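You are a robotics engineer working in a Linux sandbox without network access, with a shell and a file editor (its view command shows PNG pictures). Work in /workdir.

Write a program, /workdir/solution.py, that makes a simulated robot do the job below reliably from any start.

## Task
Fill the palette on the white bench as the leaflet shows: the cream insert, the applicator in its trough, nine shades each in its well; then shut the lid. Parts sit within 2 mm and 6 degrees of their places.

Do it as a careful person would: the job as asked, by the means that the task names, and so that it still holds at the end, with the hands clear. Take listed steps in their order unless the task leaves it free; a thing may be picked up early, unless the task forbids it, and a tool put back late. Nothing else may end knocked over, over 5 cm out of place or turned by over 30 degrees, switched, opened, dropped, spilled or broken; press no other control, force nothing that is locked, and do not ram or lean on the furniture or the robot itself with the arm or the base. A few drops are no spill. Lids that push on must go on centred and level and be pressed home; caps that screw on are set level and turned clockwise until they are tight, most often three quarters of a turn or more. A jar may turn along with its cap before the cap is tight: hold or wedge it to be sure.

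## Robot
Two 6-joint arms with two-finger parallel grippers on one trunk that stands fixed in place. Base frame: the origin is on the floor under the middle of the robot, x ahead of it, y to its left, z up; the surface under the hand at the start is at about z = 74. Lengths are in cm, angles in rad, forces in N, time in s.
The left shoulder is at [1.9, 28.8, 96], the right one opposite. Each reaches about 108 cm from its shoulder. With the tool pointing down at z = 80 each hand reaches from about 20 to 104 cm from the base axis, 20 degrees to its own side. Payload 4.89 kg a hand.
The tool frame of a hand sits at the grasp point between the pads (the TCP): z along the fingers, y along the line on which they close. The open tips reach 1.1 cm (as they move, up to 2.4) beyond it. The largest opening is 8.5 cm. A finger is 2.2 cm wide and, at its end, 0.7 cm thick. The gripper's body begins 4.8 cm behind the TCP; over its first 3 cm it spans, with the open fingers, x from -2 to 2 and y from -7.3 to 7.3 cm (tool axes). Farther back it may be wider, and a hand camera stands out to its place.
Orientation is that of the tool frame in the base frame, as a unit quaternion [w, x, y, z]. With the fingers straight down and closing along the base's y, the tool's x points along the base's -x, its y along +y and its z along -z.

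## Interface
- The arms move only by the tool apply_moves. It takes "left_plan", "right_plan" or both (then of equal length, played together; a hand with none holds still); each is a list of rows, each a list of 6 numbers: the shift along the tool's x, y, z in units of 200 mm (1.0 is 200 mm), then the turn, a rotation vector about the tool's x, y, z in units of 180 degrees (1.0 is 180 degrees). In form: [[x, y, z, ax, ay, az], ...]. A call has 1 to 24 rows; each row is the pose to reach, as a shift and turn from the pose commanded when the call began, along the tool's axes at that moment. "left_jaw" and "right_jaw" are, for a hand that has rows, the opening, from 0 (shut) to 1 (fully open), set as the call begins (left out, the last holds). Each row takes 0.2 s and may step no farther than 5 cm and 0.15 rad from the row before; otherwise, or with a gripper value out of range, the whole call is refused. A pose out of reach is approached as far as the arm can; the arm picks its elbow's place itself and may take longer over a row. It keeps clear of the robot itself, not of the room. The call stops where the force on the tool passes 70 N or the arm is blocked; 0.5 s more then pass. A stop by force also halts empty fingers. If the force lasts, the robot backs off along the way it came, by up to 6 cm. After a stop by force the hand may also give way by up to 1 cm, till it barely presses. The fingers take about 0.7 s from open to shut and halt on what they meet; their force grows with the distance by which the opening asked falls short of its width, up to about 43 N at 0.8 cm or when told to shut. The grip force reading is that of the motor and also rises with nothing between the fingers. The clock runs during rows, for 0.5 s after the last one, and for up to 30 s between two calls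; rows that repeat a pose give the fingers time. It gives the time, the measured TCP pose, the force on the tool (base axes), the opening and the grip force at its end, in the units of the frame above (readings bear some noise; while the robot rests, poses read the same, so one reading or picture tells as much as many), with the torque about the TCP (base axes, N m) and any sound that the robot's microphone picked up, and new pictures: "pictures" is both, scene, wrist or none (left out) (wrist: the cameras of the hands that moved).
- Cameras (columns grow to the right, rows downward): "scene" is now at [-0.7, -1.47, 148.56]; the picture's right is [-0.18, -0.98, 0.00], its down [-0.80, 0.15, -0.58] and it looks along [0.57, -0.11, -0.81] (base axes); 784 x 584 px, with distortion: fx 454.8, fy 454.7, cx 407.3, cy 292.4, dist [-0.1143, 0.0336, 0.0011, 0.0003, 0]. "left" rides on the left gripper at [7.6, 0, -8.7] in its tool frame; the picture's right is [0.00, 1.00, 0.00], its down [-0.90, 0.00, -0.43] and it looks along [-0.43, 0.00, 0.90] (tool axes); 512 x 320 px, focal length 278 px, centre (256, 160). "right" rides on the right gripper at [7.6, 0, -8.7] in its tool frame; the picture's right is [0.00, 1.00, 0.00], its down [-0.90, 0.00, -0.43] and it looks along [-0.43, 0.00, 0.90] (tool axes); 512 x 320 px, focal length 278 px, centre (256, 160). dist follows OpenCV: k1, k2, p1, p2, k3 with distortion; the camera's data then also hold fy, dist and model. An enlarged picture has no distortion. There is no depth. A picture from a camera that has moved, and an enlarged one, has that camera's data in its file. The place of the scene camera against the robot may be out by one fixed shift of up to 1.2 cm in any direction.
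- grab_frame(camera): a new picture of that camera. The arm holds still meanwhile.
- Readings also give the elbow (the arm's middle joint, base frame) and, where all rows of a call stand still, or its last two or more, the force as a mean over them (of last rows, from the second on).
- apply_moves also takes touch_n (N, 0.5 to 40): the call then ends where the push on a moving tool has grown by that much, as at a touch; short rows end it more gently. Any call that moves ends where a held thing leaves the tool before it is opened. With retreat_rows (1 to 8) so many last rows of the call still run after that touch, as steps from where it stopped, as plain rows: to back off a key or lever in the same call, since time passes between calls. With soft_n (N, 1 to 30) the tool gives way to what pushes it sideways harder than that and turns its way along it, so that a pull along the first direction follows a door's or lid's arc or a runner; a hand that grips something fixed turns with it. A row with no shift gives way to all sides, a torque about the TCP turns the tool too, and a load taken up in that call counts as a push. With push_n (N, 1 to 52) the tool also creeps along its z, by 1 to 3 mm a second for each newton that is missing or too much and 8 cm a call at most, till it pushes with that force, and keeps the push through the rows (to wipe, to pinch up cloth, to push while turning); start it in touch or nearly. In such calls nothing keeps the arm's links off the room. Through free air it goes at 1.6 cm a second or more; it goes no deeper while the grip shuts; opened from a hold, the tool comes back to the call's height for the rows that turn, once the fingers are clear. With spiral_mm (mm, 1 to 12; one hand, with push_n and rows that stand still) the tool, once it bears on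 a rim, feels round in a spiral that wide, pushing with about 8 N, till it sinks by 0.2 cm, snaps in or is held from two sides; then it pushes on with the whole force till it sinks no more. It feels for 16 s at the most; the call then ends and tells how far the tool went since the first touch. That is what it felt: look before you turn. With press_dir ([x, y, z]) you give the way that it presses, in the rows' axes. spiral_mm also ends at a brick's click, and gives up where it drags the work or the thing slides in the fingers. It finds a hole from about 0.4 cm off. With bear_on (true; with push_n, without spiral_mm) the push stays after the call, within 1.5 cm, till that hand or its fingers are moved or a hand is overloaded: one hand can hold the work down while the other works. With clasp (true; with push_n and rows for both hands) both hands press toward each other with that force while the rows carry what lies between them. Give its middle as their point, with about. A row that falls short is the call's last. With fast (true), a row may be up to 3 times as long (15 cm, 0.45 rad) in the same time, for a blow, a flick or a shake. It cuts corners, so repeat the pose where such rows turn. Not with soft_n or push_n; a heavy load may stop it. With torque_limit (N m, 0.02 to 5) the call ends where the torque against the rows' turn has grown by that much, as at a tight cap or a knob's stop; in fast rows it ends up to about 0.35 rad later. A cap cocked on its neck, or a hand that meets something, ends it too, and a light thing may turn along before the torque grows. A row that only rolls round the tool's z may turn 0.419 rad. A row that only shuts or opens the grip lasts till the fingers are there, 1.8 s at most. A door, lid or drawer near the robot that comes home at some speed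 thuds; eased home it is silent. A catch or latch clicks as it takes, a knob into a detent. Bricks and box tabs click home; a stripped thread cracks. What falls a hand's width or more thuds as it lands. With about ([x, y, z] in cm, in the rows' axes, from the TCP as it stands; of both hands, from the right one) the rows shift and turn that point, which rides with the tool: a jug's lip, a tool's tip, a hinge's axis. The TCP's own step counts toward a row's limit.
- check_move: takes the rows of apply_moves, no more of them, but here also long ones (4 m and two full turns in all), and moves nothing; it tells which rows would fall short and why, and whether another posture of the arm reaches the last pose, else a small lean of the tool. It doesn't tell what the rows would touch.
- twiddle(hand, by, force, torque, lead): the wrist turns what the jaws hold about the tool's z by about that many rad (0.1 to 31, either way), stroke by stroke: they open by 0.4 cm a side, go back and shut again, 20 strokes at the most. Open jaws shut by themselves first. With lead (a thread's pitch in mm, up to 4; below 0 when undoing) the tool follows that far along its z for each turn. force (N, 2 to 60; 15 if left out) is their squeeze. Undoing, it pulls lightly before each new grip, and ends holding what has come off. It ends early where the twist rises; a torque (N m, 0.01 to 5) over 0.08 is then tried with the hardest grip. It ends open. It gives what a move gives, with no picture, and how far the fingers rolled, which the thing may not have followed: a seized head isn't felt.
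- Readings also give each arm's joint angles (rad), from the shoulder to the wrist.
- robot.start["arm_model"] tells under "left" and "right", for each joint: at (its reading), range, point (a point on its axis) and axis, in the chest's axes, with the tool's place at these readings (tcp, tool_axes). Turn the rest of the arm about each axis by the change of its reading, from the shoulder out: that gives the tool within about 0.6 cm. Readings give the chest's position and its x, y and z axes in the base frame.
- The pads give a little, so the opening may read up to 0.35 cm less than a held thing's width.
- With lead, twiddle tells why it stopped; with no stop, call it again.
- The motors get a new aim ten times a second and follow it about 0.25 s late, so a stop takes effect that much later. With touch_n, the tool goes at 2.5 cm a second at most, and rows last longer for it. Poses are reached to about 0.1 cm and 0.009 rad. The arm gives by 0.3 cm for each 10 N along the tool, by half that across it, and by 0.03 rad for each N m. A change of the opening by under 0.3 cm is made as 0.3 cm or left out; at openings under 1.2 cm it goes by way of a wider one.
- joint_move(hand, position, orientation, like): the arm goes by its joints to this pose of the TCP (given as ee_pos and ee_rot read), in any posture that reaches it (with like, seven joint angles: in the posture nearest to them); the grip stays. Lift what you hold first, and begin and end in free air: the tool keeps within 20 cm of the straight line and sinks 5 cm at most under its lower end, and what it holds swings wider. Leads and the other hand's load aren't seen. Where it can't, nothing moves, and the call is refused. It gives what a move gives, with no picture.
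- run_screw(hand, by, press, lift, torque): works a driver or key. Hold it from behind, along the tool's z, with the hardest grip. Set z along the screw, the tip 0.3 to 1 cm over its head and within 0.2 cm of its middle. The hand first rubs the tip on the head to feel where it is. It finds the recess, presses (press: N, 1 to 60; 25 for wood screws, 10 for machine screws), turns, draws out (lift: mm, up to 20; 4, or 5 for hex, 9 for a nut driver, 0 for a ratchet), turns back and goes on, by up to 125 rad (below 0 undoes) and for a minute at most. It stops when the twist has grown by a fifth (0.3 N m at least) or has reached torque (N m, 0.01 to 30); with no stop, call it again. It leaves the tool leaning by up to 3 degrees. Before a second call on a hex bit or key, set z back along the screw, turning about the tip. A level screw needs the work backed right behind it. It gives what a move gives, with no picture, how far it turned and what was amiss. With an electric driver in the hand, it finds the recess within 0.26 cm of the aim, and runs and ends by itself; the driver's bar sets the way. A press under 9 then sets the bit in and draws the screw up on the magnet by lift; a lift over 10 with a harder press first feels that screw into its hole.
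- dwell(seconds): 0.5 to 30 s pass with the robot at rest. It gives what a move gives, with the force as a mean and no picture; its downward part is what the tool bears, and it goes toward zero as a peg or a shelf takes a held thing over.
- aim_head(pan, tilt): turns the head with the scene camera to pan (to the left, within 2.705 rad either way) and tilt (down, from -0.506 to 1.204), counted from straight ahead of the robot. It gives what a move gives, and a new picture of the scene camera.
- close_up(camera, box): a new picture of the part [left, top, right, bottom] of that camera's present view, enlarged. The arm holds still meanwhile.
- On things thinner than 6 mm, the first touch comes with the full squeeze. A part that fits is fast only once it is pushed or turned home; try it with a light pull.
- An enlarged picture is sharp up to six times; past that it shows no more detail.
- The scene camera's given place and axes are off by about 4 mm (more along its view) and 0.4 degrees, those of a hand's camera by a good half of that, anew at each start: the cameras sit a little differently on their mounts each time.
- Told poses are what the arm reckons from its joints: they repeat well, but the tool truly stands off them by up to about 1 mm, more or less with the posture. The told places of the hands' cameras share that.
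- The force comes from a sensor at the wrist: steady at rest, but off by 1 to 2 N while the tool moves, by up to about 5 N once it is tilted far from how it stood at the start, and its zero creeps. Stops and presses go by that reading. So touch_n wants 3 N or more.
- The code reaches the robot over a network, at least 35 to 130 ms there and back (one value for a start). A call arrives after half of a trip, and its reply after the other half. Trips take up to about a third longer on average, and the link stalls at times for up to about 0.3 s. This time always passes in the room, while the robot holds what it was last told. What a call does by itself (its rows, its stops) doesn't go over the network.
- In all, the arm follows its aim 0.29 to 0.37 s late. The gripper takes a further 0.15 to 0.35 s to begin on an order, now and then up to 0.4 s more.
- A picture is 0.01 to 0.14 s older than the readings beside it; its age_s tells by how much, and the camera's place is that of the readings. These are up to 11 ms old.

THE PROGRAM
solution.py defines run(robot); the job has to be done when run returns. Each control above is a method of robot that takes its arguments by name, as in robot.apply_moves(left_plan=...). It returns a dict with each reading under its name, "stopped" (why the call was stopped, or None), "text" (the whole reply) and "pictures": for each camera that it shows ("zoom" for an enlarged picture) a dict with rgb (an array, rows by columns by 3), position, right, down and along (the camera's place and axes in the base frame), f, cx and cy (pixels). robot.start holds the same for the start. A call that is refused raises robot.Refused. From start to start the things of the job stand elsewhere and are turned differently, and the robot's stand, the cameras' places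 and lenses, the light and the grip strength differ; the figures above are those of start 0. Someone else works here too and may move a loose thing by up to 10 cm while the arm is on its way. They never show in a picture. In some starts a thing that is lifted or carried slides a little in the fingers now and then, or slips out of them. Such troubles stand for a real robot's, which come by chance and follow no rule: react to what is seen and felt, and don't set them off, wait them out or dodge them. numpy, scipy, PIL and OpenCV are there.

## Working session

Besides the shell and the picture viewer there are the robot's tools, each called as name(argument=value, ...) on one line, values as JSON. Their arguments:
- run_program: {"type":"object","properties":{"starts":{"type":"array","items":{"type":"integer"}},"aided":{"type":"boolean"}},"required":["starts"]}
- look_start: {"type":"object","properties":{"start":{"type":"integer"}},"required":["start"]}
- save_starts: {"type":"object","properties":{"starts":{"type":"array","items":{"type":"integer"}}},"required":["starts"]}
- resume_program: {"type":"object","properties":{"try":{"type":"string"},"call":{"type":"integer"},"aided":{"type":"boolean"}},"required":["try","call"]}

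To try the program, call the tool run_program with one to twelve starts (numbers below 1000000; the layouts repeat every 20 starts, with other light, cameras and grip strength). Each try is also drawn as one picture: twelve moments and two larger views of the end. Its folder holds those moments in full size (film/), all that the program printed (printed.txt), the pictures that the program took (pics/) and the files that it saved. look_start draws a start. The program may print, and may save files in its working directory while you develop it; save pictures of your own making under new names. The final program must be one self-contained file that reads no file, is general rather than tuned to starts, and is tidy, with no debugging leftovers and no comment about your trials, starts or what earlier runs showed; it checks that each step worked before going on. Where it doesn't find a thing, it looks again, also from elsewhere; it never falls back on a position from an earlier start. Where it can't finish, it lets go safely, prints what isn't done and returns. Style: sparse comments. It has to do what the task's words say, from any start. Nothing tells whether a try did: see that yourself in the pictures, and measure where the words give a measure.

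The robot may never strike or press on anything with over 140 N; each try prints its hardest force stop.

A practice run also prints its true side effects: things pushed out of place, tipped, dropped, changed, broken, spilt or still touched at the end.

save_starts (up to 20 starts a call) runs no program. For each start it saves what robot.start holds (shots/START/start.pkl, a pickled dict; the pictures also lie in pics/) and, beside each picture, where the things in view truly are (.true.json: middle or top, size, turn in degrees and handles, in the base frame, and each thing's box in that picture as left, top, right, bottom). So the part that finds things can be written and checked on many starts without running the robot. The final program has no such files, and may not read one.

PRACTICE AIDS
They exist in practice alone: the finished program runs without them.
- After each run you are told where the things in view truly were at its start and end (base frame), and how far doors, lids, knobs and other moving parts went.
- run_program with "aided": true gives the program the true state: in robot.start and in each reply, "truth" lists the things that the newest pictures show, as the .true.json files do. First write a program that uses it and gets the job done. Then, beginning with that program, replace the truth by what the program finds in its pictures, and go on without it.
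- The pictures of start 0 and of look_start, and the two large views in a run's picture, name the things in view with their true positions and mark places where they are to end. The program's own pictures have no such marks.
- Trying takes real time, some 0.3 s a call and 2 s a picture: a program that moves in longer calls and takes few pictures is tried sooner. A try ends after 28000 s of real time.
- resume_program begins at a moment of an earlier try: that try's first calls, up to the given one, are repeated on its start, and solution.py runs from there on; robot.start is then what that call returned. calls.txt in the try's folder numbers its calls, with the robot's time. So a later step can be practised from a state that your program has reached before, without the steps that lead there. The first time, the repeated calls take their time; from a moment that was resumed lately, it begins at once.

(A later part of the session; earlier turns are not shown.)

View /workdir/pics/m4.png

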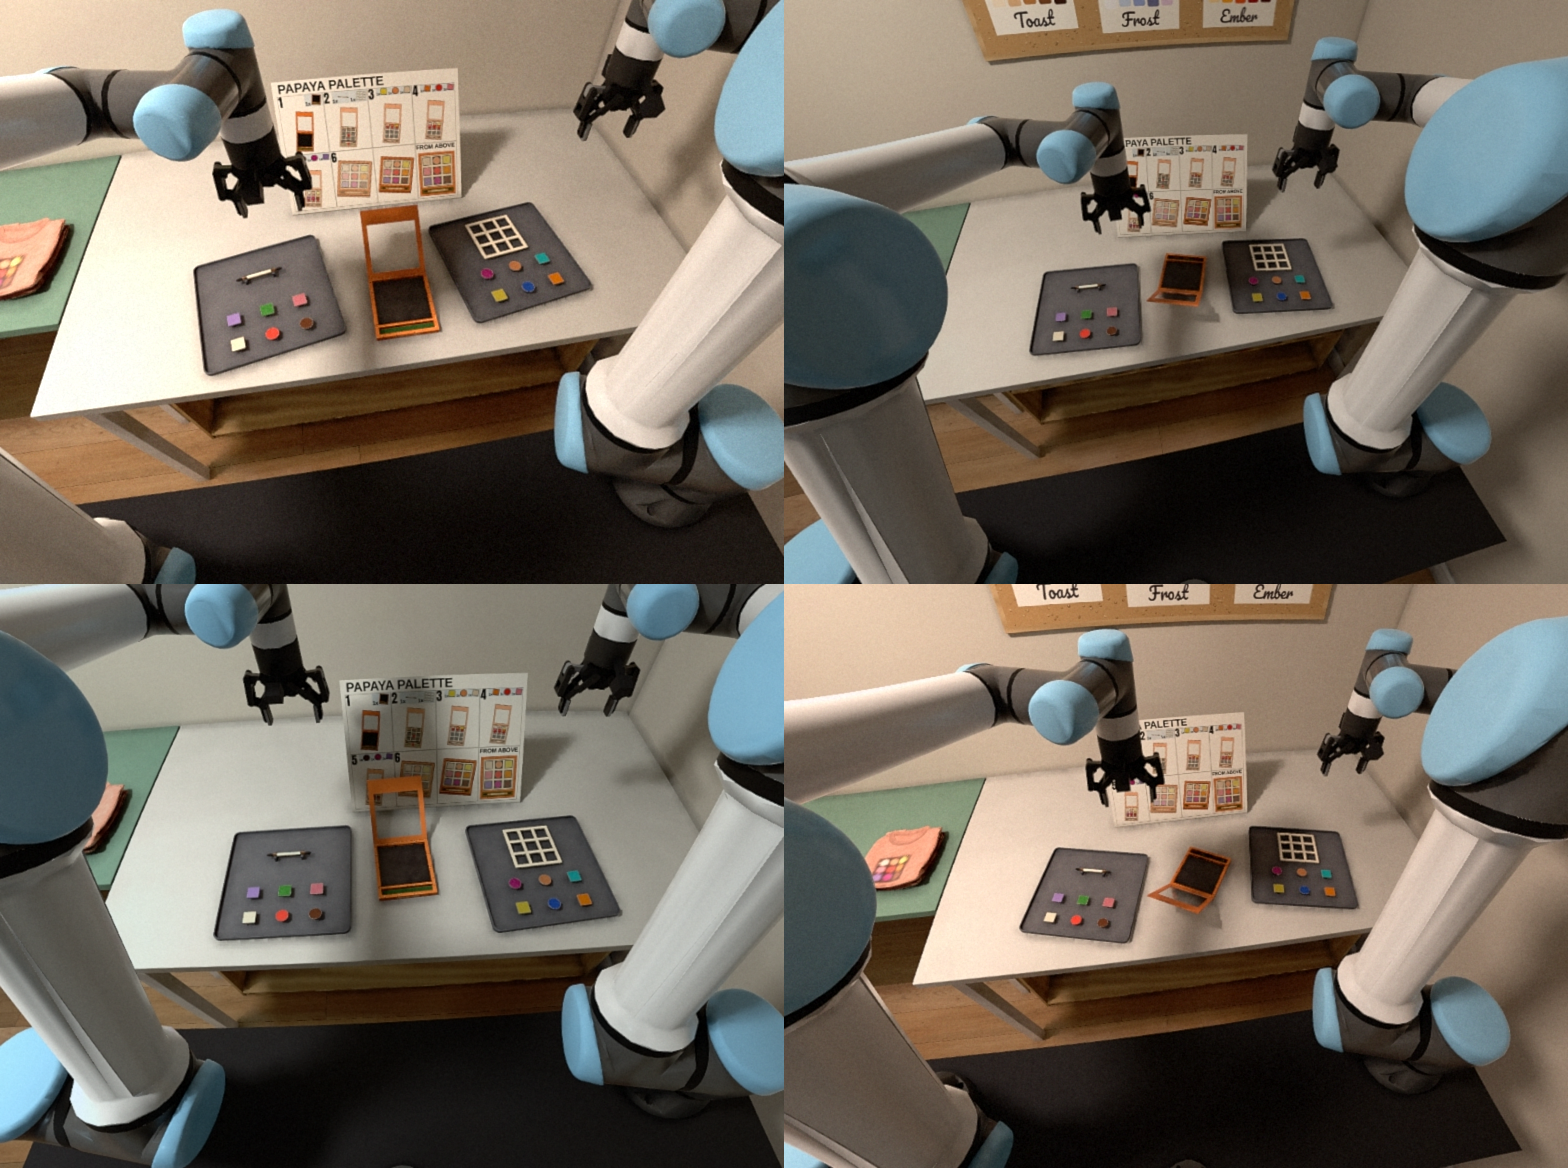

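```bash
cd /workdir; python3 -c "
import json,pickle
for s in range(20):
    t=[]
    for c in ('scene','left','right'):
        t+=json.load(open(f'shots/{s}/pics/000_{c}.true.json'))['things']
    d=pickle.load(open(f'shots/{s}/start.pkl','rb'))
    T={o['name']:o for o in t if 'size' in o}
    g=lambda n:(T[n]['centre'],T[n]['yaw']) if n in T else None
    print(s,'L',d['left_ee_pos'],'R',d['right_ee_pos'],'| pal',g('papaya palette'),'| LT',g('left eyeshadow tray'),'| RT',g('right eyeshadow tray'), len(T), d['pictures']['scene']['f'],d['pictures']['left']['f'],d['pictures']['right']['f'])
    for o in t:
        if 'size' not in o or not any(k in o['name'] for k in ('pan','tray','palette','insert','applicator')): print('     ',o)
"
```

```text
0 L [59.71, 11.23, 103.45] R [57.43, -48.03, 104.7] | pal ([48.0, -8.3, 74.6], -127.0) | LT ([52.2, 21.3, 74.8], -85.0) | RT ([54.1, -35.1, 74.6], -90.0) 16 454.8 278.3 278.3
1 L [55.86, 4.6, 102.35] R [51.51, -44.75, 102.49] | pal ([42.5, -9.0, 74.6], -174.0) | LT None | RT ([50.4, -34.7, 74.6], -86.0) 15 465.8 278.3 278.3
      {'name': 'papaya palette lid', 'centre': [43.8, -21.8, 79.7], 'handles': [[44.4, -27.3, 84.4]], 'moves': 'turns', 'axis': [0.99, 0.1, 0.0], 'pivot': [43.3, -16.2, 75.2], 'now': 140.0, 'shut_open': [0.0, 140.0], 'box': [454, 243, 544, 339]}
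      {'name': 'papaya palette lid', 'centre': [43.8, -21.8, 79.7], 'handles': [[44.4, -27.3, 84.4]], 'moves': 'turns', 'axis': [0.99, 0.1, 0.0], 'pivot': [43.3, -16.2, 75.2], 'now': 140.0, 'shut_open': [0.0, 140.0], 'box': [0, 0, 87, 48]}
      {'name': 'papaya palette lid', 'centre': [43.8, -21.8, 79.7], 'handles': [[44.4, -27.3, 84.4]], 'moves': 'turns', 'axis': [0.99, 0.1, 0.0], 'pivot': [43.3, -16.2, 75.2], 'now': 140.0, 'shut_open': [0.0, 140.0], 'box': [440, 0, 507, 102]}
2 L [55.07, 10.42, 104.33] R [67.34, -38.75, 101.41] | pal ([70.0, -5.7, 74.6], -154.0) | LT None | RT ([67.4, -32.8, 74.6], -83.0) 15 401.6 278.3 278.3
      {'name': 'papaya palette lid', 'centre': [75.7, -17.4, 79.7], 'handles': [[78.1, -22.4, 84.4]], 'moves': 'turns', 'axis': [0.9, 0.44, 0.0], 'pivot': [73.2, -12.3, 75.2], 'now': 140.0, 'shut_open': [0.0, 140.0], 'box': [403, 206, 469, 277]}
      {'name': 'papaya palette lid', 'centre': [75.7, -17.4, 79.7], 'handles': [[78.1, -22.4, 84.4]], 'moves': 'turns', 'axis': [0.9, 0.44, 0.0], 'pivot': [73.2, -12.3, 75.2], 'now': 140.0, 'shut_open': [0.0, 140.0], 'box': [0, 173, 127, 292]}
      {'name': 'papaya palette lid', 'centre': [75.7, -17.4, 79.7], 'handles': [[78.1, -22.4, 84.4]], 'moves': 'turns', 'axis': [0.9, 0.44, 0.0], 'pivot': [73.2, -12.3, 75.2], 'now': 140.0, 'shut_open': [0.0, 140.0], 'box': [391, 94, 464, 239]}
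3 L [52.76, 19.06, 100.46] R [56.81, -26.45, 107.21] | pal ([50.3, -0.7, 74.6], -12.0) | LT ([57.3, 28.3, 74.8], -81.0) | RT None 15 373.2 278.3 278.3
      {'name': 'papaya palette lid', 'centre': [52.9, 12.0, 79.7], 'handles': [[54.1, 17.4, 84.4]], 'moves': 'turns', 'axis': [-0.98, 0.21, 0.0], 'pivot': [51.8, 6.4, 75.2], 'now': 140.0, 'shut_open': [0.0, 140.0], 'box': [369, 318, 433, 395]}
      {'name': 'papaya palette lid', 'centre': [52.9, 12.0, 79.7], 'handles': [[54.1, 17.4, 84.4]], 'moves': 'turns', 'axis': [-0.98, 0.21, 0.0], 'pivot': [51.8, 6.4, 75.2], 'now': 140.0, 'shut_open': [0.0, 140.0], 'box': [149, 34, 253, 189]}
      {'name': 'papaya palette lid', 'centre': [52.9, 12.0, 79.7], 'handles': [[54.1, 17.4, 84.4]], 'moves': 'turns', 'axis': [-0.98, 0.21, 0.0], 'pivot': [51.8, 6.4, 75.2], 'now': 140.0, 'shut_open': [0.0, 140.0], 'box': [470, 15, 512, 103]}
4 L [54.71, 12.07, 98.64] R [59.51, -48.39, 103.84] | pal ([47.7, -8.7, 74.6], -90.0) | LT ([54.0, 19.3, 74.8], -79.0) | RT None 15 431.0 278.3 278.3
      {'name': 'papaya palette lid', 'centre': [60.6, -8.8, 79.7], 'handles': [[66.2, -8.9, 84.4]], 'moves': 'turns', 'axis': [0.01, 1.0, 0.0], 'pivot': [54.9, -8.8, 75.2], 'now': 140.0, 'shut_open': [0.0, 140.0], 'box': [360, 204, 426, 279]}
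      {'name': 'papaya palette lid', 'centre': [60.6, -8.8, 79.7], 'handles': [[66.2, -8.9, 84.4]], 'moves': 'turns', 'axis': [0.01, 1.0, 0.0], 'pivot': [54.9, -8.8, 75.2], 'now': 140.0, 'shut_open': [0.0, 140.0], 'box': [0, 103, 133, 233]}
      {'name': 'papaya palette lid', 'centre': [60.6, -8.8, 79.7], 'handles': [[66.2, -8.9, 84.4]], 'moves': 'turns', 'axis': [0.01, 1.0, 0.0], 'pivot': [54.9, -8.8, 75.2], 'now': 140.0, 'shut_open': [0.0, 140.0]}
5 L [61.56, 2.21, 98.68] R [61.61, -40.57, 103.92] | pal ([65.7, -13.0, 74.6], 71.0) | LT ([59.5, 14.8, 74.8], -95.0) | RT None 15 343.8 278.3 278.3
      {'name': 'papaya palette lid', 'centre': [53.4, -8.8, 79.7], 'handles': [[48.2, -7.0, 84.4]], 'moves': 'turns', 'axis': [-0.32, -0.95, 0.0], 'pivot': [58.8, -10.6, 75.2], 'now': 140.0, 'shut_open': [0.0, 140.0], 'box': [363, 290, 418, 306]}
      {'name': 'papaya palette lid', 'centre': [53.4, -8.8, 79.7], 'handles': [[48.2, -7.0, 84.4]], 'moves': 'turns', 'axis': [-0.32, -0.95, 0.0], 'pivot': [58.8, -10.6, 75.2], 'now': 140.0, 'shut_open': [0.0, 140.0], 'box': [60, 0, 205, 92]}
      {'name': 'papaya palette lid', 'centre': [53.4, -8.8, 79.7], 'handles': [[48.2, -7.0, 84.4]], 'moves': 'turns', 'axis': [-0.32, -0.95, 0.0], 'pivot': [58.8, -10.6, 75.2], 'now': 140.0, 'shut_open': [0.0, 140.0], 'box': [450, 0, 512, 77]}
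6 L [67.26, 16.93, 102.57] R [67.11, -39.73, 102.75] | pal ([50.5, -3.1, 74.6], -86.0) | LT ([49.2, 22.5, 74.8], -89.0) | RT ([49.0, -33.1, 74.6], -85.0) 15 405.2 278.3 278.3
      {'name': 'papaya palette lid', 'centre': [63.4, -2.2, 79.7], 'handles': [[68.9, -1.8, 84.4]], 'moves': 'turns', 'axis': [-0.07, 1.0, 0.0], 'pivot': [57.7, -2.6, 75.2], 'now': 140.0, 'shut_open': [0.0, 140.0], 'box': [366, 191, 427, 260]}
      {'name': 'papaya palette lid', 'centre': [63.4, -2.2, 79.7], 'handles': [[68.9, -1.8, 84.4]], 'moves': 'turns', 'axis': [-0.07, 1.0, 0.0], 'pivot': [57.7, -2.6, 75.2], 'now': 140.0, 'shut_open': [0.0, 140.0], 'box': [9, 3, 138, 131]}
      {'name': 'papaya palette lid', 'centre': [63.4, -2.2, 79.7], 'handles': [[68.9, -1.8, 84.4]], 'moves': 'turns', 'axis': [-0.07, 1.0, 0.0], 'pivot': [57.7, -2.6, 75.2], 'now': 140.0, 'shut_open': [0.0, 140.0]}
7 L [55.96, 3.17, 103.47] R [64.02, -47.79, 100.7] | pal ([58.0, -12.7, 74.6], 60.0) | LT None | RT ([56.8, -40.6, 74.6], -102.0) 15 347.5 278.3 278.3
      {'name': 'papaya palette lid', 'centre': [46.8, -6.2, 79.7], 'handles': [[42.0, -3.4, 84.4]], 'moves': 'turns', 'axis': [-0.5, -0.86, 0.0], 'pivot': [51.7, -9.1, 75.2], 'now': 140.0, 'shut_open': [0.0, 140.0], 'box': [363, 300, 430, 330]}
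      {'name': 'papaya palette lid', 'centre': [46.8, -6.2, 79.7], 'handles': [[42.0, -3.4, 84.4]], 'moves': 'turns', 'axis': [-0.5, -0.86, 0.0], 'pivot': [51.7, -9.1, 75.2], 'now': 140.0, 'shut_open': [0.0, 140.0], 'box': [106, 0, 234, 80]}
      {'name': 'papaya palette lid', 'centre': [46.8, -6.2, 79.7], 'handles': [[42.0, -3.4, 84.4]], 'moves': 'turns', 'axis': [-0.5, -0.86, 0.0], 'pivot': [51.7, -9.1, 75.2], 'now': 140.0, 'shut_open': [0.0, 140.0]}
8 L [70.96, 24.46, 97.73] R [53.07, -18.08, 99.03] | pal ([67.5, 3.2, 74.6], -116.0) | LT ([64.0, 30.7, 74.8], -96.0) | RT None 16 454.0 278.3 278.3
9 L [55.41, 7.89, 106.83] R [50.71, -41.91, 100.72] | pal ([52.7, -10.1, 74.6], -13.0) | LT None | RT ([56.3, -35.1, 74.6], -92.0) 15 391.1 278.3 278.3
      {'name': 'papaya palette lid', 'centre': [55.5, 2.5, 79.7], 'handles': [[56.8, 7.9, 84.4]], 'moves': 'turns', 'axis': [-0.98, 0.22, 0.0], 'pivot': [54.3, -3.1, 75.2], 'now': 140.0, 'shut_open': [0.0, 140.0], 'box': [345, 243, 407, 318]}
      {'name': 'papaya palette lid', 'centre': [55.5, 2.5, 79.7], 'handles': [[56.8, 7.9, 84.4]], 'moves': 'turns', 'axis': [-0.98, 0.22, 0.0], 'pivot': [54.3, -3.1, 75.2], 'now': 140.0, 'shut_open': [0.0, 140.0], 'box': [176, 29, 271, 158]}
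      {'name': 'papaya palette lid', 'centre': [55.5, 2.5, 79.7], 'handles': [[56.8, 7.9, 84.4]], 'moves': 'turns', 'axis': [-0.98, 0.22, 0.0], 'pivot': [54.3, -3.1, 75.2], 'now': 140.0, 'shut_open': [0.0, 140.0]}
10 L [55.14, 26.92, 104.07] R [58.71, -27.08, 104.27] | pal ([59.5, 4.8, 74.6], 111.0) | LT ([55.5, 33.4, 74.8], -95.0) | RT ([57.1, -27.7, 74.6], -89.0) 16 442.0 278.3 278.3
11 L [64.11, 8.22, 101.48] R [46.12, -39.56, 100.28] | pal ([67.8, -15.3, 74.6], 143.0) | LT None | RT None 15 343.8 278.3 278.3
      {'name': 'papaya palette lid', 'centre': [60.0, -25.6, 79.7], 'handles': [[56.6, -30.1, 84.4]], 'moves': 'turns', 'axis': [0.8, -0.6, 0.0], 'pivot': [63.4, -21.1, 75.2], 'now': 140.0, 'shut_open': [0.0, 140.0], 'box': [427, 255, 485, 295]}
      {'name': 'papaya palette lid', 'centre': [60.0, -25.6, 79.7], 'handles': [[56.6, -30.1, 84.4]], 'moves': 'turns', 'axis': [0.8, -0.6, 0.0], 'pivot': [63.4, -21.1, 75.2], 'now': 140.0, 'shut_open': [0.0, 140.0], 'box': [0, 30, 34, 126]}
      {'name': 'papaya palette lid', 'centre': [60.0, -25.6, 79.7], 'handles': [[56.6, -30.1, 84.4]], 'moves': 'turns', 'axis': [0.8, -0.6, 0.0], 'pivot': [63.4, -21.1, 75.2], 'now': 140.0, 'shut_open': [0.0, 140.0], 'box': [306, 172, 414, 250]}
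12 L [56.0, 2.32, 108.61] R [53.5, -44.56, 97.75] | pal ([46.1, -6.2, 74.6], 85.0) | LT None | RT ([46.0, -38.6, 74.6], -90.0) 16 388.7 278.3 278.3
      {'name': 'leaflet', 'centre': [78.3, -1.7, 87.3], 'size': [42.0, 19.3, 26.5], 'yaw': -87.0, 'tilt': 0, 'foot_top_z': [74.0, 100.5], 'box': [256, 74, 451, 226]}
      {'name': 'leaflet', 'centre': [78.3, -1.7, 87.3], 'size': [42.0, 19.3, 26.5], 'yaw': -87.0, 'tilt': 0, 'foot_top_z': [74.0, 100.5], 'box': [70, 156, 381, 320]}
      {'name': 'leaflet', 'centre': [78.3, -1.7, 87.3], 'size': [42.0, 19.3, 26.5], 'yaw': -87.0, 'tilt': 0, 'foot_top_z': [74.0, 100.5], 'box': [403, 209, 512, 287]}
13 L [69.28, 32.17, 99.06] R [51.89, -28.93, 98.83] | pal ([44.2, 3.3, 74.6], 17.0) | LT ([50.2, 33.3, 74.8], -78.0) | RT ([50.8, -24.9, 74.6], -77.0) 16 437.6 278.3 278.3
14 L [55.94, -2.76, 97.94] R [52.81, -49.83, 107.95] | pal ([38.5, -11.6, 74.6], -160.0) | LT ([48.5, 17.7, 74.8], -91.0) | RT None 15 377.3 278.3 278.3
      {'name': 'leaflet', 'centre': [76.7, -17.0, 87.3], 'size': [42.0, 19.3, 26.5], 'yaw': -83.0, 'tilt': 0, 'foot_top_z': [74.0, 100.5], 'box': [281, 87, 465, 249]}
      {'name': 'papaya palette lid', 'centre': [42.9, -23.8, 79.7], 'handles': [[44.8, -29.0, 84.4]], 'moves': 'turns', 'axis': [0.94, 0.34, 0.0], 'pivot': [41.0, -18.4, 75.2], 'now': 140.0, 'shut_open': [0.0, 140.0], 'box': [409, 238, 488, 323]}
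      {'name': 'leaflet', 'centre': [76.7, -17.0, 87.3], 'size': [42.0, 19.3, 26.5], 'yaw': -83.0, 'tilt': 0, 'foot_top_z': [74.0, 100.5], 'box': [0, 168, 325, 320]}
      {'name': 'papaya palette lid', 'centre': [42.9, -23.8, 79.7], 'handles': [[44.8, -29.0, 84.4]], 'moves': 'turns', 'axis': [0.94, 0.34, 0.0], 'pivot': [41.0, -18.4, 75.2], 'now': 140.0, 'shut_open': [0.0, 140.0], 'box': [0, 0, 121, 46]}
      {'name': 'leaflet', 'centre': [76.7, -17.0, 87.3], 'size': [42.0, 19.3, 26.5], 'yaw': -83.0, 'tilt': 0, 'foot_top_z': [74.0, 100.5], 'box': [317, 159, 512, 320]}
      {'name': 'papaya palette lid', 'centre': [42.9, -23.8, 79.7], 'handles': [[44.8, -29.0, 84.4]], 'moves': 'turns', 'axis': [0.94, 0.34, 0.0], 'pivot': [41.0, -18.4, 75.2], 'now': 140.0, 'shut_open': [0.0, 140.0], 'box': [454, 0, 501, 77]}
15 L [54.88, 11.47, 103.68] R [61.5, -39.78, 107.95] | pal ([56.7, -2.5, 74.6], -62.0) | LT ([62.1, 28.0, 74.8], -91.0) | RT None 15 360.5 278.3 278.3
      {'name': 'papaya palette lid', 'centre': [68.1, 3.5, 79.7], 'handles': [[73.1, 6.1, 84.4]], 'moves': 'turns', 'axis': [-0.46, 0.89, 0.0], 'pivot': [63.1, 0.9, 75.2], 'now': 140.0, 'shut_open': [0.0, 140.0], 'box': [339, 225, 403, 291]}
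      {'name': 'papaya palette lid', 'centre': [68.1, 3.5, 79.7], 'handles': [[73.1, 6.1, 84.4]], 'moves': 'turns', 'axis': [-0.46, 0.89, 0.0], 'pivot': [63.1, 0.9, 75.2], 'now': 140.0, 'shut_open': [0.0, 140.0], 'box': [146, 128, 255, 262]}
      {'name': 'papaya palette lid', 'centre': [68.1, 3.5, 79.7], 'handles': [[73.1, 6.1, 84.4]], 'moves': 'turns', 'axis': [-0.46, 0.89, 0.0], 'pivot': [63.1, 0.9, 75.2], 'now': 140.0, 'shut_open': [0.0, 140.0], 'box': [486, 103, 512, 151]}
16 L [53.36, 17.17, 100.58] R [64.06, -33.3, 106.59] | pal ([52.6, 2.5, 74.6], -166.0) | LT ([57.3, 32.7, 74.8], -100.0) | RT ([54.3, -28.5, 74.6], -83.0) 16 362.1 278.3 278.3
17 L [54.93, 25.59, 97.98] R [66.75, -38.47, 99.45] | pal ([63.6, 1.0, 74.6], -173.0) | LT ([64.4, 28.1, 74.8], -102.0) | RT ([67.5, -28.9, 74.6], -88.0) 16 407.7 278.3 278.3
18 L [55.9, 4.06, 107.56] R [49.04, -37.81, 108.48] | pal ([63.8, -13.1, 74.6], -46.0) | LT ([61.1, 16.1, 74.8], -77.0) | RT None 15 364.1 278.3 278.3
      {'name': 'papaya palette lid', 'centre': [73.2, -4.2, 79.7], 'handles': [[77.2, -0.4, 84.4]], 'moves': 'turns', 'axis': [-0.69, 0.72, 0.0], 'pivot': [69.1, -8.1, 75.2], 'now': 140.0, 'shut_open': [0.0, 140.0], 'box': [344, 222, 406, 288]}
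      {'name': 'papaya palette lid', 'centre': [73.2, -4.2, 79.7], 'handles': [[77.2, -0.4, 84.4]], 'moves': 'turns', 'axis': [-0.69, 0.72, 0.0], 'pivot': [69.1, -8.1, 75.2], 'now': 140.0, 'shut_open': [0.0, 140.0], 'box': [160, 143, 257, 265]}
      {'name': 'papaya palette lid', 'centre': [73.2, -4.2, 79.7], 'handles': [[77.2, -0.4, 84.4]], 'moves': 'turns', 'axis': [-0.69, 0.72, 0.0], 'pivot': [69.1, -8.1, 75.2], 'now': 140.0, 'shut_open': [0.0, 140.0], 'box': [394, 178, 512, 286]}
19 L [55.46, 7.8, 104.94] R [59.2, -41.36, 99.96] | pal ([48.6, -9.8, 74.6], 8.0) | LT None | RT ([49.2, -36.8, 74.6], -88.0) 15 394.5 278.3 278.3
      {'name': 'papaya palette lid', 'centre': [46.7, 3.0, 79.7], 'handles': [[45.9, 8.5, 84.4]], 'moves': 'turns', 'axis': [-0.99, -0.14, 0.0], 'pivot': [47.5, -2.6, 75.2], 'now': 140.0, 'shut_open': [0.0, 140.0], 'box': [313, 261, 383, 319]}
      {'name': 'papaya palette lid', 'centre': [46.7, 3.0, 79.7], 'handles': [[45.9, 8.5, 84.4]], 'moves': 'turns', 'axis': [-0.99, -0.14, 0.0], 'pivot': [47.5, -2.6, 75.2], 'now': 140.0, 'shut_open': [0.0, 140.0], 'box': [170, 0, 275, 77]}
      {'name': 'papaya palette lid', 'centre': [46.7, 3.0, 79.7], 'handles': [[45.9, 8.5, 84.4]], 'moves': 'turns', 'axis': [-0.99, -0.14, 0.0], 'pivot': [47.5, -2.6, 75.2], 'now': 140.0, 'shut_open': [0.0, 140.0]}
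```

View /workdir/pics/m8.png

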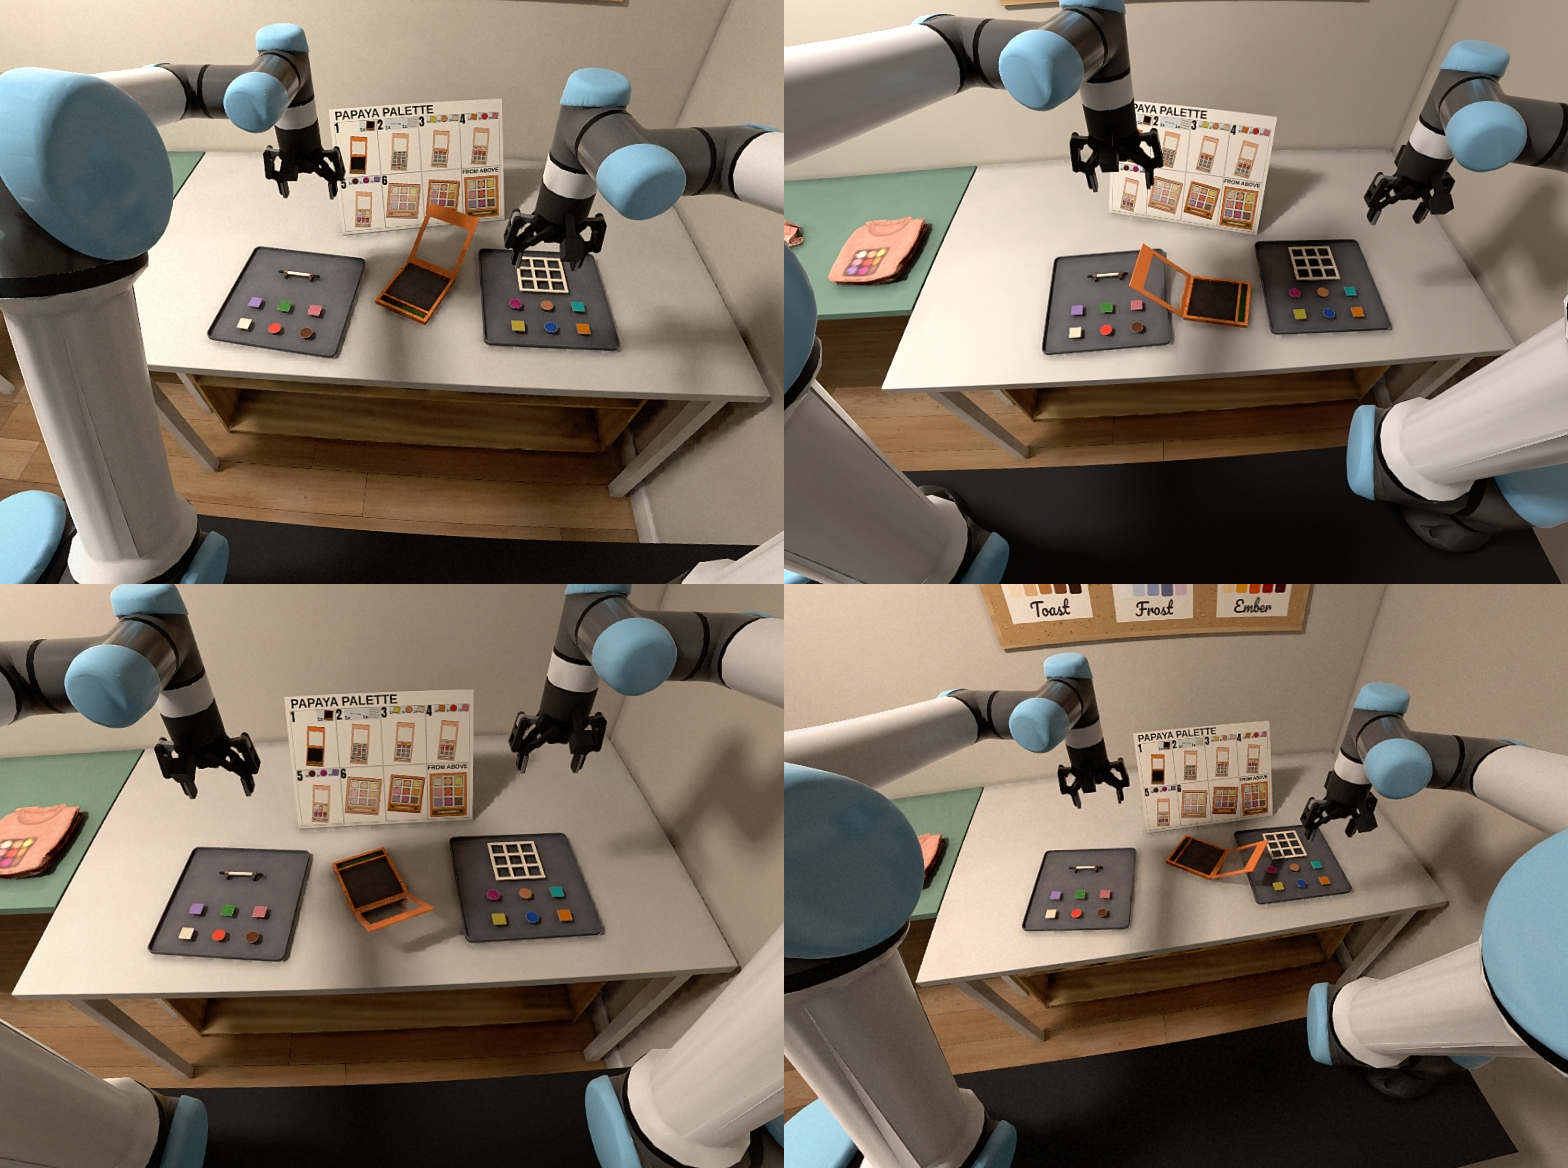

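```bash
cd /workdir; cat > explib.py <<'EOF'
import numpy as np, pickle
from scipy.spatial.transform import Rotation as Rot
def Rq(q): return Rot.from_quat([q[1],q[2],q[3],q[0]]).as_matrix()
def Rdown(yaw):
    return Rot.from_euler('z',yaw).as_matrix()@np.diag([-1.,1,-1])
class Arm:
    def __init__(s,robot,name):
        s.r=robot; s.n=name
        s.p=np.array(robot.start[name+'_ee_pos'],float); s.R=Rq(robot.start[name+'_ee_rot'])
        s.last=robot.start
    def go(s,p,R=None,jaw=None,step=4.5,rstep=0.14,hold=0,**kw):
        p=np.array(p,float); R=s.R if R is None else R
        while True:
            d=s.R.T@(p-s.p); rv=Rot.from_matrix(s.R.T@R).as_rotvec()
            n=max(1,int(np.ceil(max(np.linalg.norm(d)/step,np.linalg.norm(rv)/rstep))))
            m=min(n,24-hold)
            rows=[list(d*k/n/20)+list(rv*k/n/np.pi) for k in range(1,m+1)]
            if m==n: rows+= [rows[-1]]*hold
            a={s.n+'_plan':rows}
            if jaw is not None: a[s.n+'_jaw']=jaw
            r=s.r.apply_moves(**a,**kw); s.last=r
            s.p=s.p+s.R@d*m/n; s.R=s.R@Rot.from_rotvec(rv*m/n).as_matrix()
            if r['stopped']:
                s.p=np.array(r[s.n+'_ee_pos']); s.R=Rq(r[s.n+'_ee_rot']); return r
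            if m==n: return r
EOF
cat explib.py > solution.py; cat >> solution.py <<'EOF'
def run(robot):
    T={o['name']:o for o in robot.start['truth']} if isinstance(robot.start['truth'],list) else robot.start['truth']
    print(robot.start['truth'])
    L=Arm(robot,'left'); R=Arm(robot,'right')
    L.go([50,35,105])
    r=robot.close_up(camera='scene',box=[285,60,505,225]); print(r['text']); print({k:(v if k!='rgb' else v.shape) for k,v in r['pictures']['zoom'].items()})
    robot.close_up(camera='scene',box=[290,80,400,160])
    robot.close_up(camera='scene',box=[390,80,500,160])
    robot.close_up(camera='scene',box=[295,145,405,225])
    robot.close_up(camera='scene',box=[390,140,500,220])
    r=R.go([60,-35,86],pictures='wrist'); print(r['text'])
    r=robot.close_up(camera='right',box=[156,60,356,260]); print({k:(v if k!='rgb' else v.shape) for k,v in r['pictures']['zoom'].items()})
    R.go([48,-35,86],pictures='wrist')
    R.go([50,-35,100])
    R.go([48,-8.3,98],Rdown(np.radians(-37)))
    R.go([48,-8.3,88],Rdown(np.radians(-37)),pictures='wrist')
    r=robot.close_up(camera='right',box=[136,20,376,220])
    R.go([50,-35,100],Rdown(0))
    L.go([58.3,21.8,84],pictures='wrist')
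    r=robot.close_up(camera='left',box=[136,60,376,220])
    L.go([47,21,86],pictures='wrist')
EOF
```

```text
(no output)
```

run_program(starts=[0], aided=true)

```text
start 0: the program ran to its end; ended at 16 s after 17 calls; force stops 0; side effects: none; picture: runs/002_start0/film.png
truly, at the start (base frame, cm): papaya palette middle [48.0, -8.3, 74.6], turned -127.0 degrees; nine well insert middle [59.9, -35.1, 75.4], turned -90.0 degrees; square ivory matte pan middle [42.1, 27.3, 75.5], turned -85.0 degrees; round peach metallic pan middle [50.5, -35.1, 75.5], turned -90.0 degrees; square lemon shimmer pan middle [44.5, -28.3, 75.5], turned -90.0 degrees; square pink metallic pan middle [49.2, 14.3, 75.5], turned -85.0 degrees; round coral red matte pan middle [42.7, 20.6, 75.5], turned -85.0 degrees; square marigold satin pan middle [44.4, -41.9, 75.5], turned -90.0 degrees; square lilac matte pan middle [48.1, 27.8, 75.5], turned -85.0 degrees; round berry glitter pan middle [50.5, -28.3, 75.5], turned -90.0 degrees; round cocoa satin pan middle [43.2, 13.8, 75.5], turned -85.0 degrees; sponge applicator middle [58.3, 21.8, 75.6], turned -175.0 degrees; square lagoon matte pan middle [50.4, -41.9, 75.5], turned -90.0 degrees; square fern shimmer pan middle [48.6, 21.0, 75.5], turned -85.0 degrees; left eyeshadow tray middle [52.2, 21.3, 74.8], turned -85.0 degrees; right eyeshadow tray middle [54.1, -35.1, 74.6], turned -90.0 degrees
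truly, at the end (base frame, cm): papaya palette middle [48.0, -8.3, 74.6], turned -127.0 degrees; nine well insert middle [59.9, -35.1, 75.4], turned -90.0 degrees; square ivory matte pan middle [42.1, 27.3, 75.5], turned -85.0 degrees; round peach metallic pan middle [50.5, -35.1, 75.5], turned -90.0 degrees; square lemon shimmer pan middle [44.5, -28.3, 75.5], turned -90.0 degrees; square pink metallic pan middle [49.2, 14.3, 75.5], turned -85.0 degrees; round coral red matte pan middle [42.7, 20.6, 75.5], turned -85.0 degrees; square marigold satin pan middle [44.4, -41.9, 75.5], turned -90.0 degrees; square lilac matte pan middle [48.1, 27.8, 75.5], turned -85.0 degrees; round berry glitter pan middle [50.5, -28.3, 75.5], turned -90.0 degrees; round cocoa satin pan middle [43.2, 13.8, 75.5], turned -85.0 degrees; sponge applicator middle [58.3, 21.8, 75.6], turned -175.0 degrees; square fern shimmer pan middle [48.6, 21.0, 75.5], turned -85.0 degrees; left eyeshadow tray middle [52.2, 21.3, 74.8], turned -85.0 degrees; round cobalt metallic pan middle [44.5, -35.1, 75.5], turned -90.0 degrees; square lagoon matte pan middle [50.4, -41.9, 75.5], turned -90.0 degrees
truly, parts that move: papaya palette lid turns from 0 (shut) to 140 (open) degrees: 140 at the start, 140 to 140 on the way, 140 at the end
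, 27.8, 75.5], 'size': [2.6, 2.6, 0.4], 'yaw': -85.0, 'tilt': 0, 'foot_top_z': [75.3, 75.6]}, {'name': 'round berry glitter pan', 'centre': [50.5, -28.3, 75.5], 'size': [2.6, 2.6, 0.4], 'yaw': -90.0, 'tilt': 0, 'foot_top_z': [75.3, 75.6]}, {'name': 'round cocoa satin pan', 'centre': [43.2, 13.8, 75.5], 'size': [2.6, 2.6, 0.4], 'yaw': -85.0, 'tilt': 0, 'foot_top_z': [75.3, 75.6]}, {'name': 'sponge applicator', 'centre': [58.3, 21.8, 75.6], 'size': [0.7, 0.7, 10.1], 'yaw': -175.0, 'tilt': 90, 'foot_top_z': [75.2, 76.1]}, {'name': 'square lagoon matte pan', 'centre': [50.4, -41.9, 75.5], 'size': [2.6, 2.6, 0.4], 'yaw': -90.0, 'tilt': 0, 'foot_top_z': [75.3, 75.6]}, {'name': 'square fern shimmer pan', 'centre': [48.6, 21.0, 75.5], 'size': [2.6, 2.6, 0.4], 'yaw': -85.0, 'tilt': 0, 'foot_top_z': [75.3, 75.6]}, {'name': 'left eyeshadow tray', 'centre': [52.2, 21.3, 74.8], 'size': [28.0, 28.0, 1.7], 'yaw': -85.0, 'tilt': 0, 'foot_top_z': [74.0, 75.7]}, {'name': 'right eyeshadow tray', 'centre': [54.1, -35.1, 74.6], 'size': [28.0, 28.0, 1.3], 'yaw': -90.0, 'tilt': 0, 'foot_top_z': [74.0, 75.3]}]
3.36 times; it has an f, cx and cy of its own
{'position': array([ -0.7 ,  -1.47, 148.56]), 'right': array([-0.1827, -0.9832,  0.    ]), 'down': array([-0.7997,  0.1486, -0.5818]), 'along': array([ 0.572 , -0.1063, -0.8134]), 'f': 1526.0, 'cx': 435.4, 'cy': 811.6, 'age_s': 0.021, 'rgb': (585, 784, 3)}
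clock: 4.4
left_ee_pos: [50.01, 34.97, 104.99]
left_ee_rot: [0.0, 0.0, 1.0, 0.0]
left_contact_force: [-0.1, -0.4, -0.7]
left_wrist_torque: [0.06, -0.03, -0.01]
left_gripper_width: 8.51
left_grip_force: 0.0
left_joint angles: [-0.147, -0.134, 0.0, 1.934, 1.801, 1.571, -0.147]
left_elbow: [0.5, 40.49, 138.12]
right_ee_pos: [59.99, -35.0, 86.04]
right_ee_rot: [0.0, 0.0, 1.0, -0.001]
right_contact_force: [-0.1, -0.1, 0.6]
right_wrist_torque: [0.02, -0.04, 0.01]
right_gripper_width: 8.51
right_grip_force: 0.1
right_joint angles: [-0.119, 0.323, 0.0, 1.974, 2.297, 1.573, -0.119]
right_elbow: [19.5, -42.89, 136.28]
right joints allow a turn about the tool's z of: [3.142, -2.793]
chest position: [-0.01, 0.02, 96.01]
chest axes: [[1.0, 0.0001, 0.0], [-0.0001, 1.0, -0.0001], [0.0, 0.0001, 1.0]]
head pan, tilt: [-0.183, 0.949]
{'position': array([ 52.48, -35.01,  94.63]), 'right': array([-1.6e-03,  1.0e+00, -5.0e-04]), 'down': array([0.9028, 0.0016, 0.43  ]), 'along': array([ 4.301e-01,  3.000e-04, -9.028e-01]), 'f': 445.3, 'cx': 256.0, 'cy': 160.0, 'age_s': 0.049, 'rgb': (320, 512, 3)}
```

```bash
cd /workdir; ls runs/002_start0 runs/002_start0/pics; cat runs/002_start0/calls.txt | cut -c1-150; python3 -c "
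from PIL import Image
import glob
f=sorted(glob.glob('runs/002_start0/pics/*zoom*.png'))
print(f)
W=Image.new('RGB',(784*2,584*2))
for i in range(4): W.paste(Image.open(f[i+1]),((i%2)*784,(i//2)*584))
W.save('pics/a.png')
"
```

```text
runs/002_start0:
calls.txt
film
film.png
pics
printed.txt
solution.py

runs/002_start0/pics:
000_left.json
000_left.png
000_right.json
000_right.png
000_scene.json
000_scene.png
002_zoom.json
002_zoom.png
003_zoom.json
003_zoom.png
004_zoom.json
004_zoom.png
005_zoom.json
005_zoom.png
006_zoom.json
006_zoom.png
007_right.json
007_right.png
008_zoom.json
008_zoom.png
009_right.json
009_right.png
013_right.json
013_right.png
014_zoom.json
014_zoom.png
017_left.json
017_left.png
018_zoom.json
018_zoom.png
019_left.json
019_left.png
1 1.9 s apply_moves
2 2.0 s close_up
3 2.1 s close_up
4 2.2 s close_up
5 2.3 s close_up
6 2.4 s close_up
7 4.4 s apply_moves
8 4.5 s close_up
9 5.8 s apply_moves
10 7.4 s apply_moves
11 9.3 s apply_moves
12 10.7 s apply_moves
13 10.8 s close_up
14 12.9 s apply_moves
15 14.9 s apply_moves
16 15.0 s close_up
17 16.3 s apply_moves
['runs/002_start0/pics/002_zoom.png', 'runs/002_start0/pics/003_zoom.png', 'runs/002_start0/pics/004_zoom.png', 'runs/002_start0/pics/005_zoom.png', 'runs/002_start0/pics/006_zoom.png', 'runs/002_start0/pics/008_zoom.png', 'runs/002_start0/pics/014_zoom.png', 'runs/002_start0/pics/018_zoom.png']
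```

View /workdir/pics/a.png

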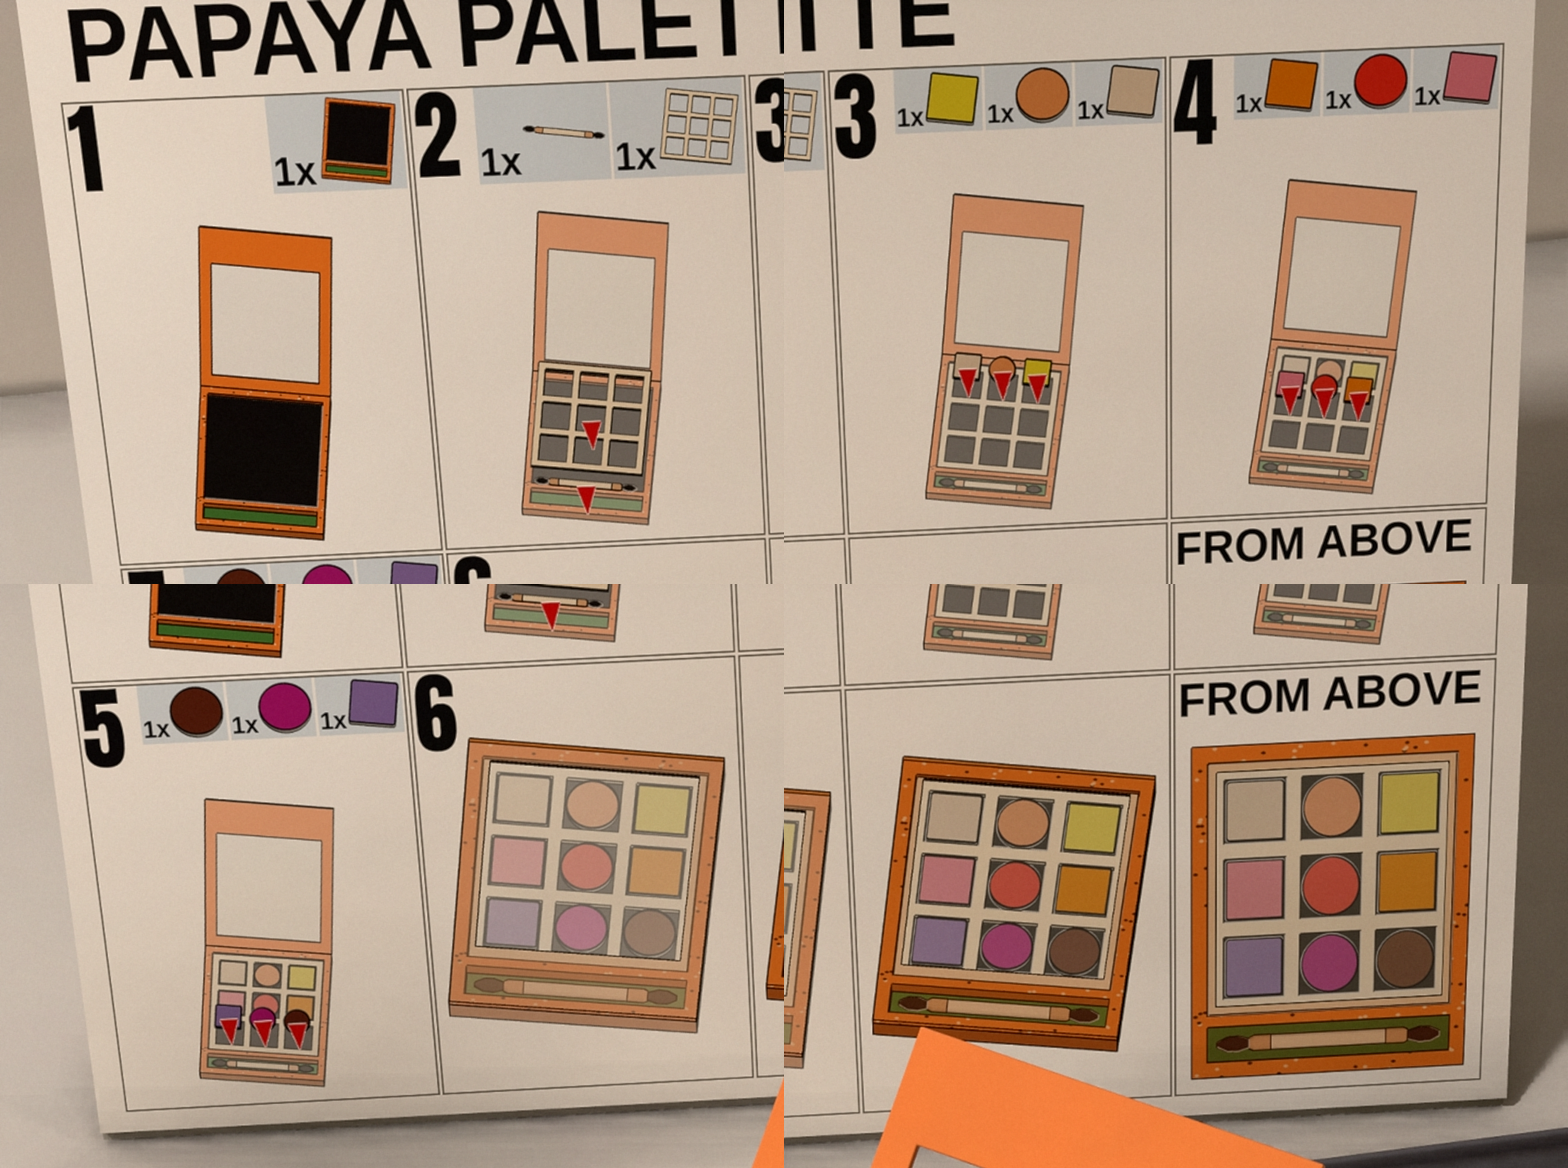

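```bash
cd /workdir; cat > mont.py <<'EOF'
import sys
from PIL import Image, ImageDraw
import os
def mont(files,out,cols=2,scale=1.0):
    ims=[Image.open(f).convert('RGB') for f in files]
    ims=[i.resize((int(i.width*scale),int(i.height*scale)),Image.LANCZOS) for i in ims]
    w=max(i.width for i in ims); h=max(i.height for i in ims)
    W=Image.new('RGB',(w*cols,h*((len(ims)+cols-1)//cols)))
    for k,i in enumerate(ims):
        ImageDraw.Draw(i).text((2,2),os.path.basename(files[k]),fill=(0,255,0))
        W.paste(i,((k%cols)*w,(k//cols)*h))
    W.save(out)
if __name__=='__main__':
    mont(sys.argv[4:],sys.argv[1],int(sys.argv[2]),float(sys.argv[3]))
EOF
P=runs/002_start0/pics; python3 mont.py pics/a.png 2 1.5 $P/007_right.png $P/008_zoom.png $P/009_right.png $P/013_right.png $P/014_zoom.png $P/017_left.png $P/018_zoom.png $P/019_left.png
```

```text
(no output)
```

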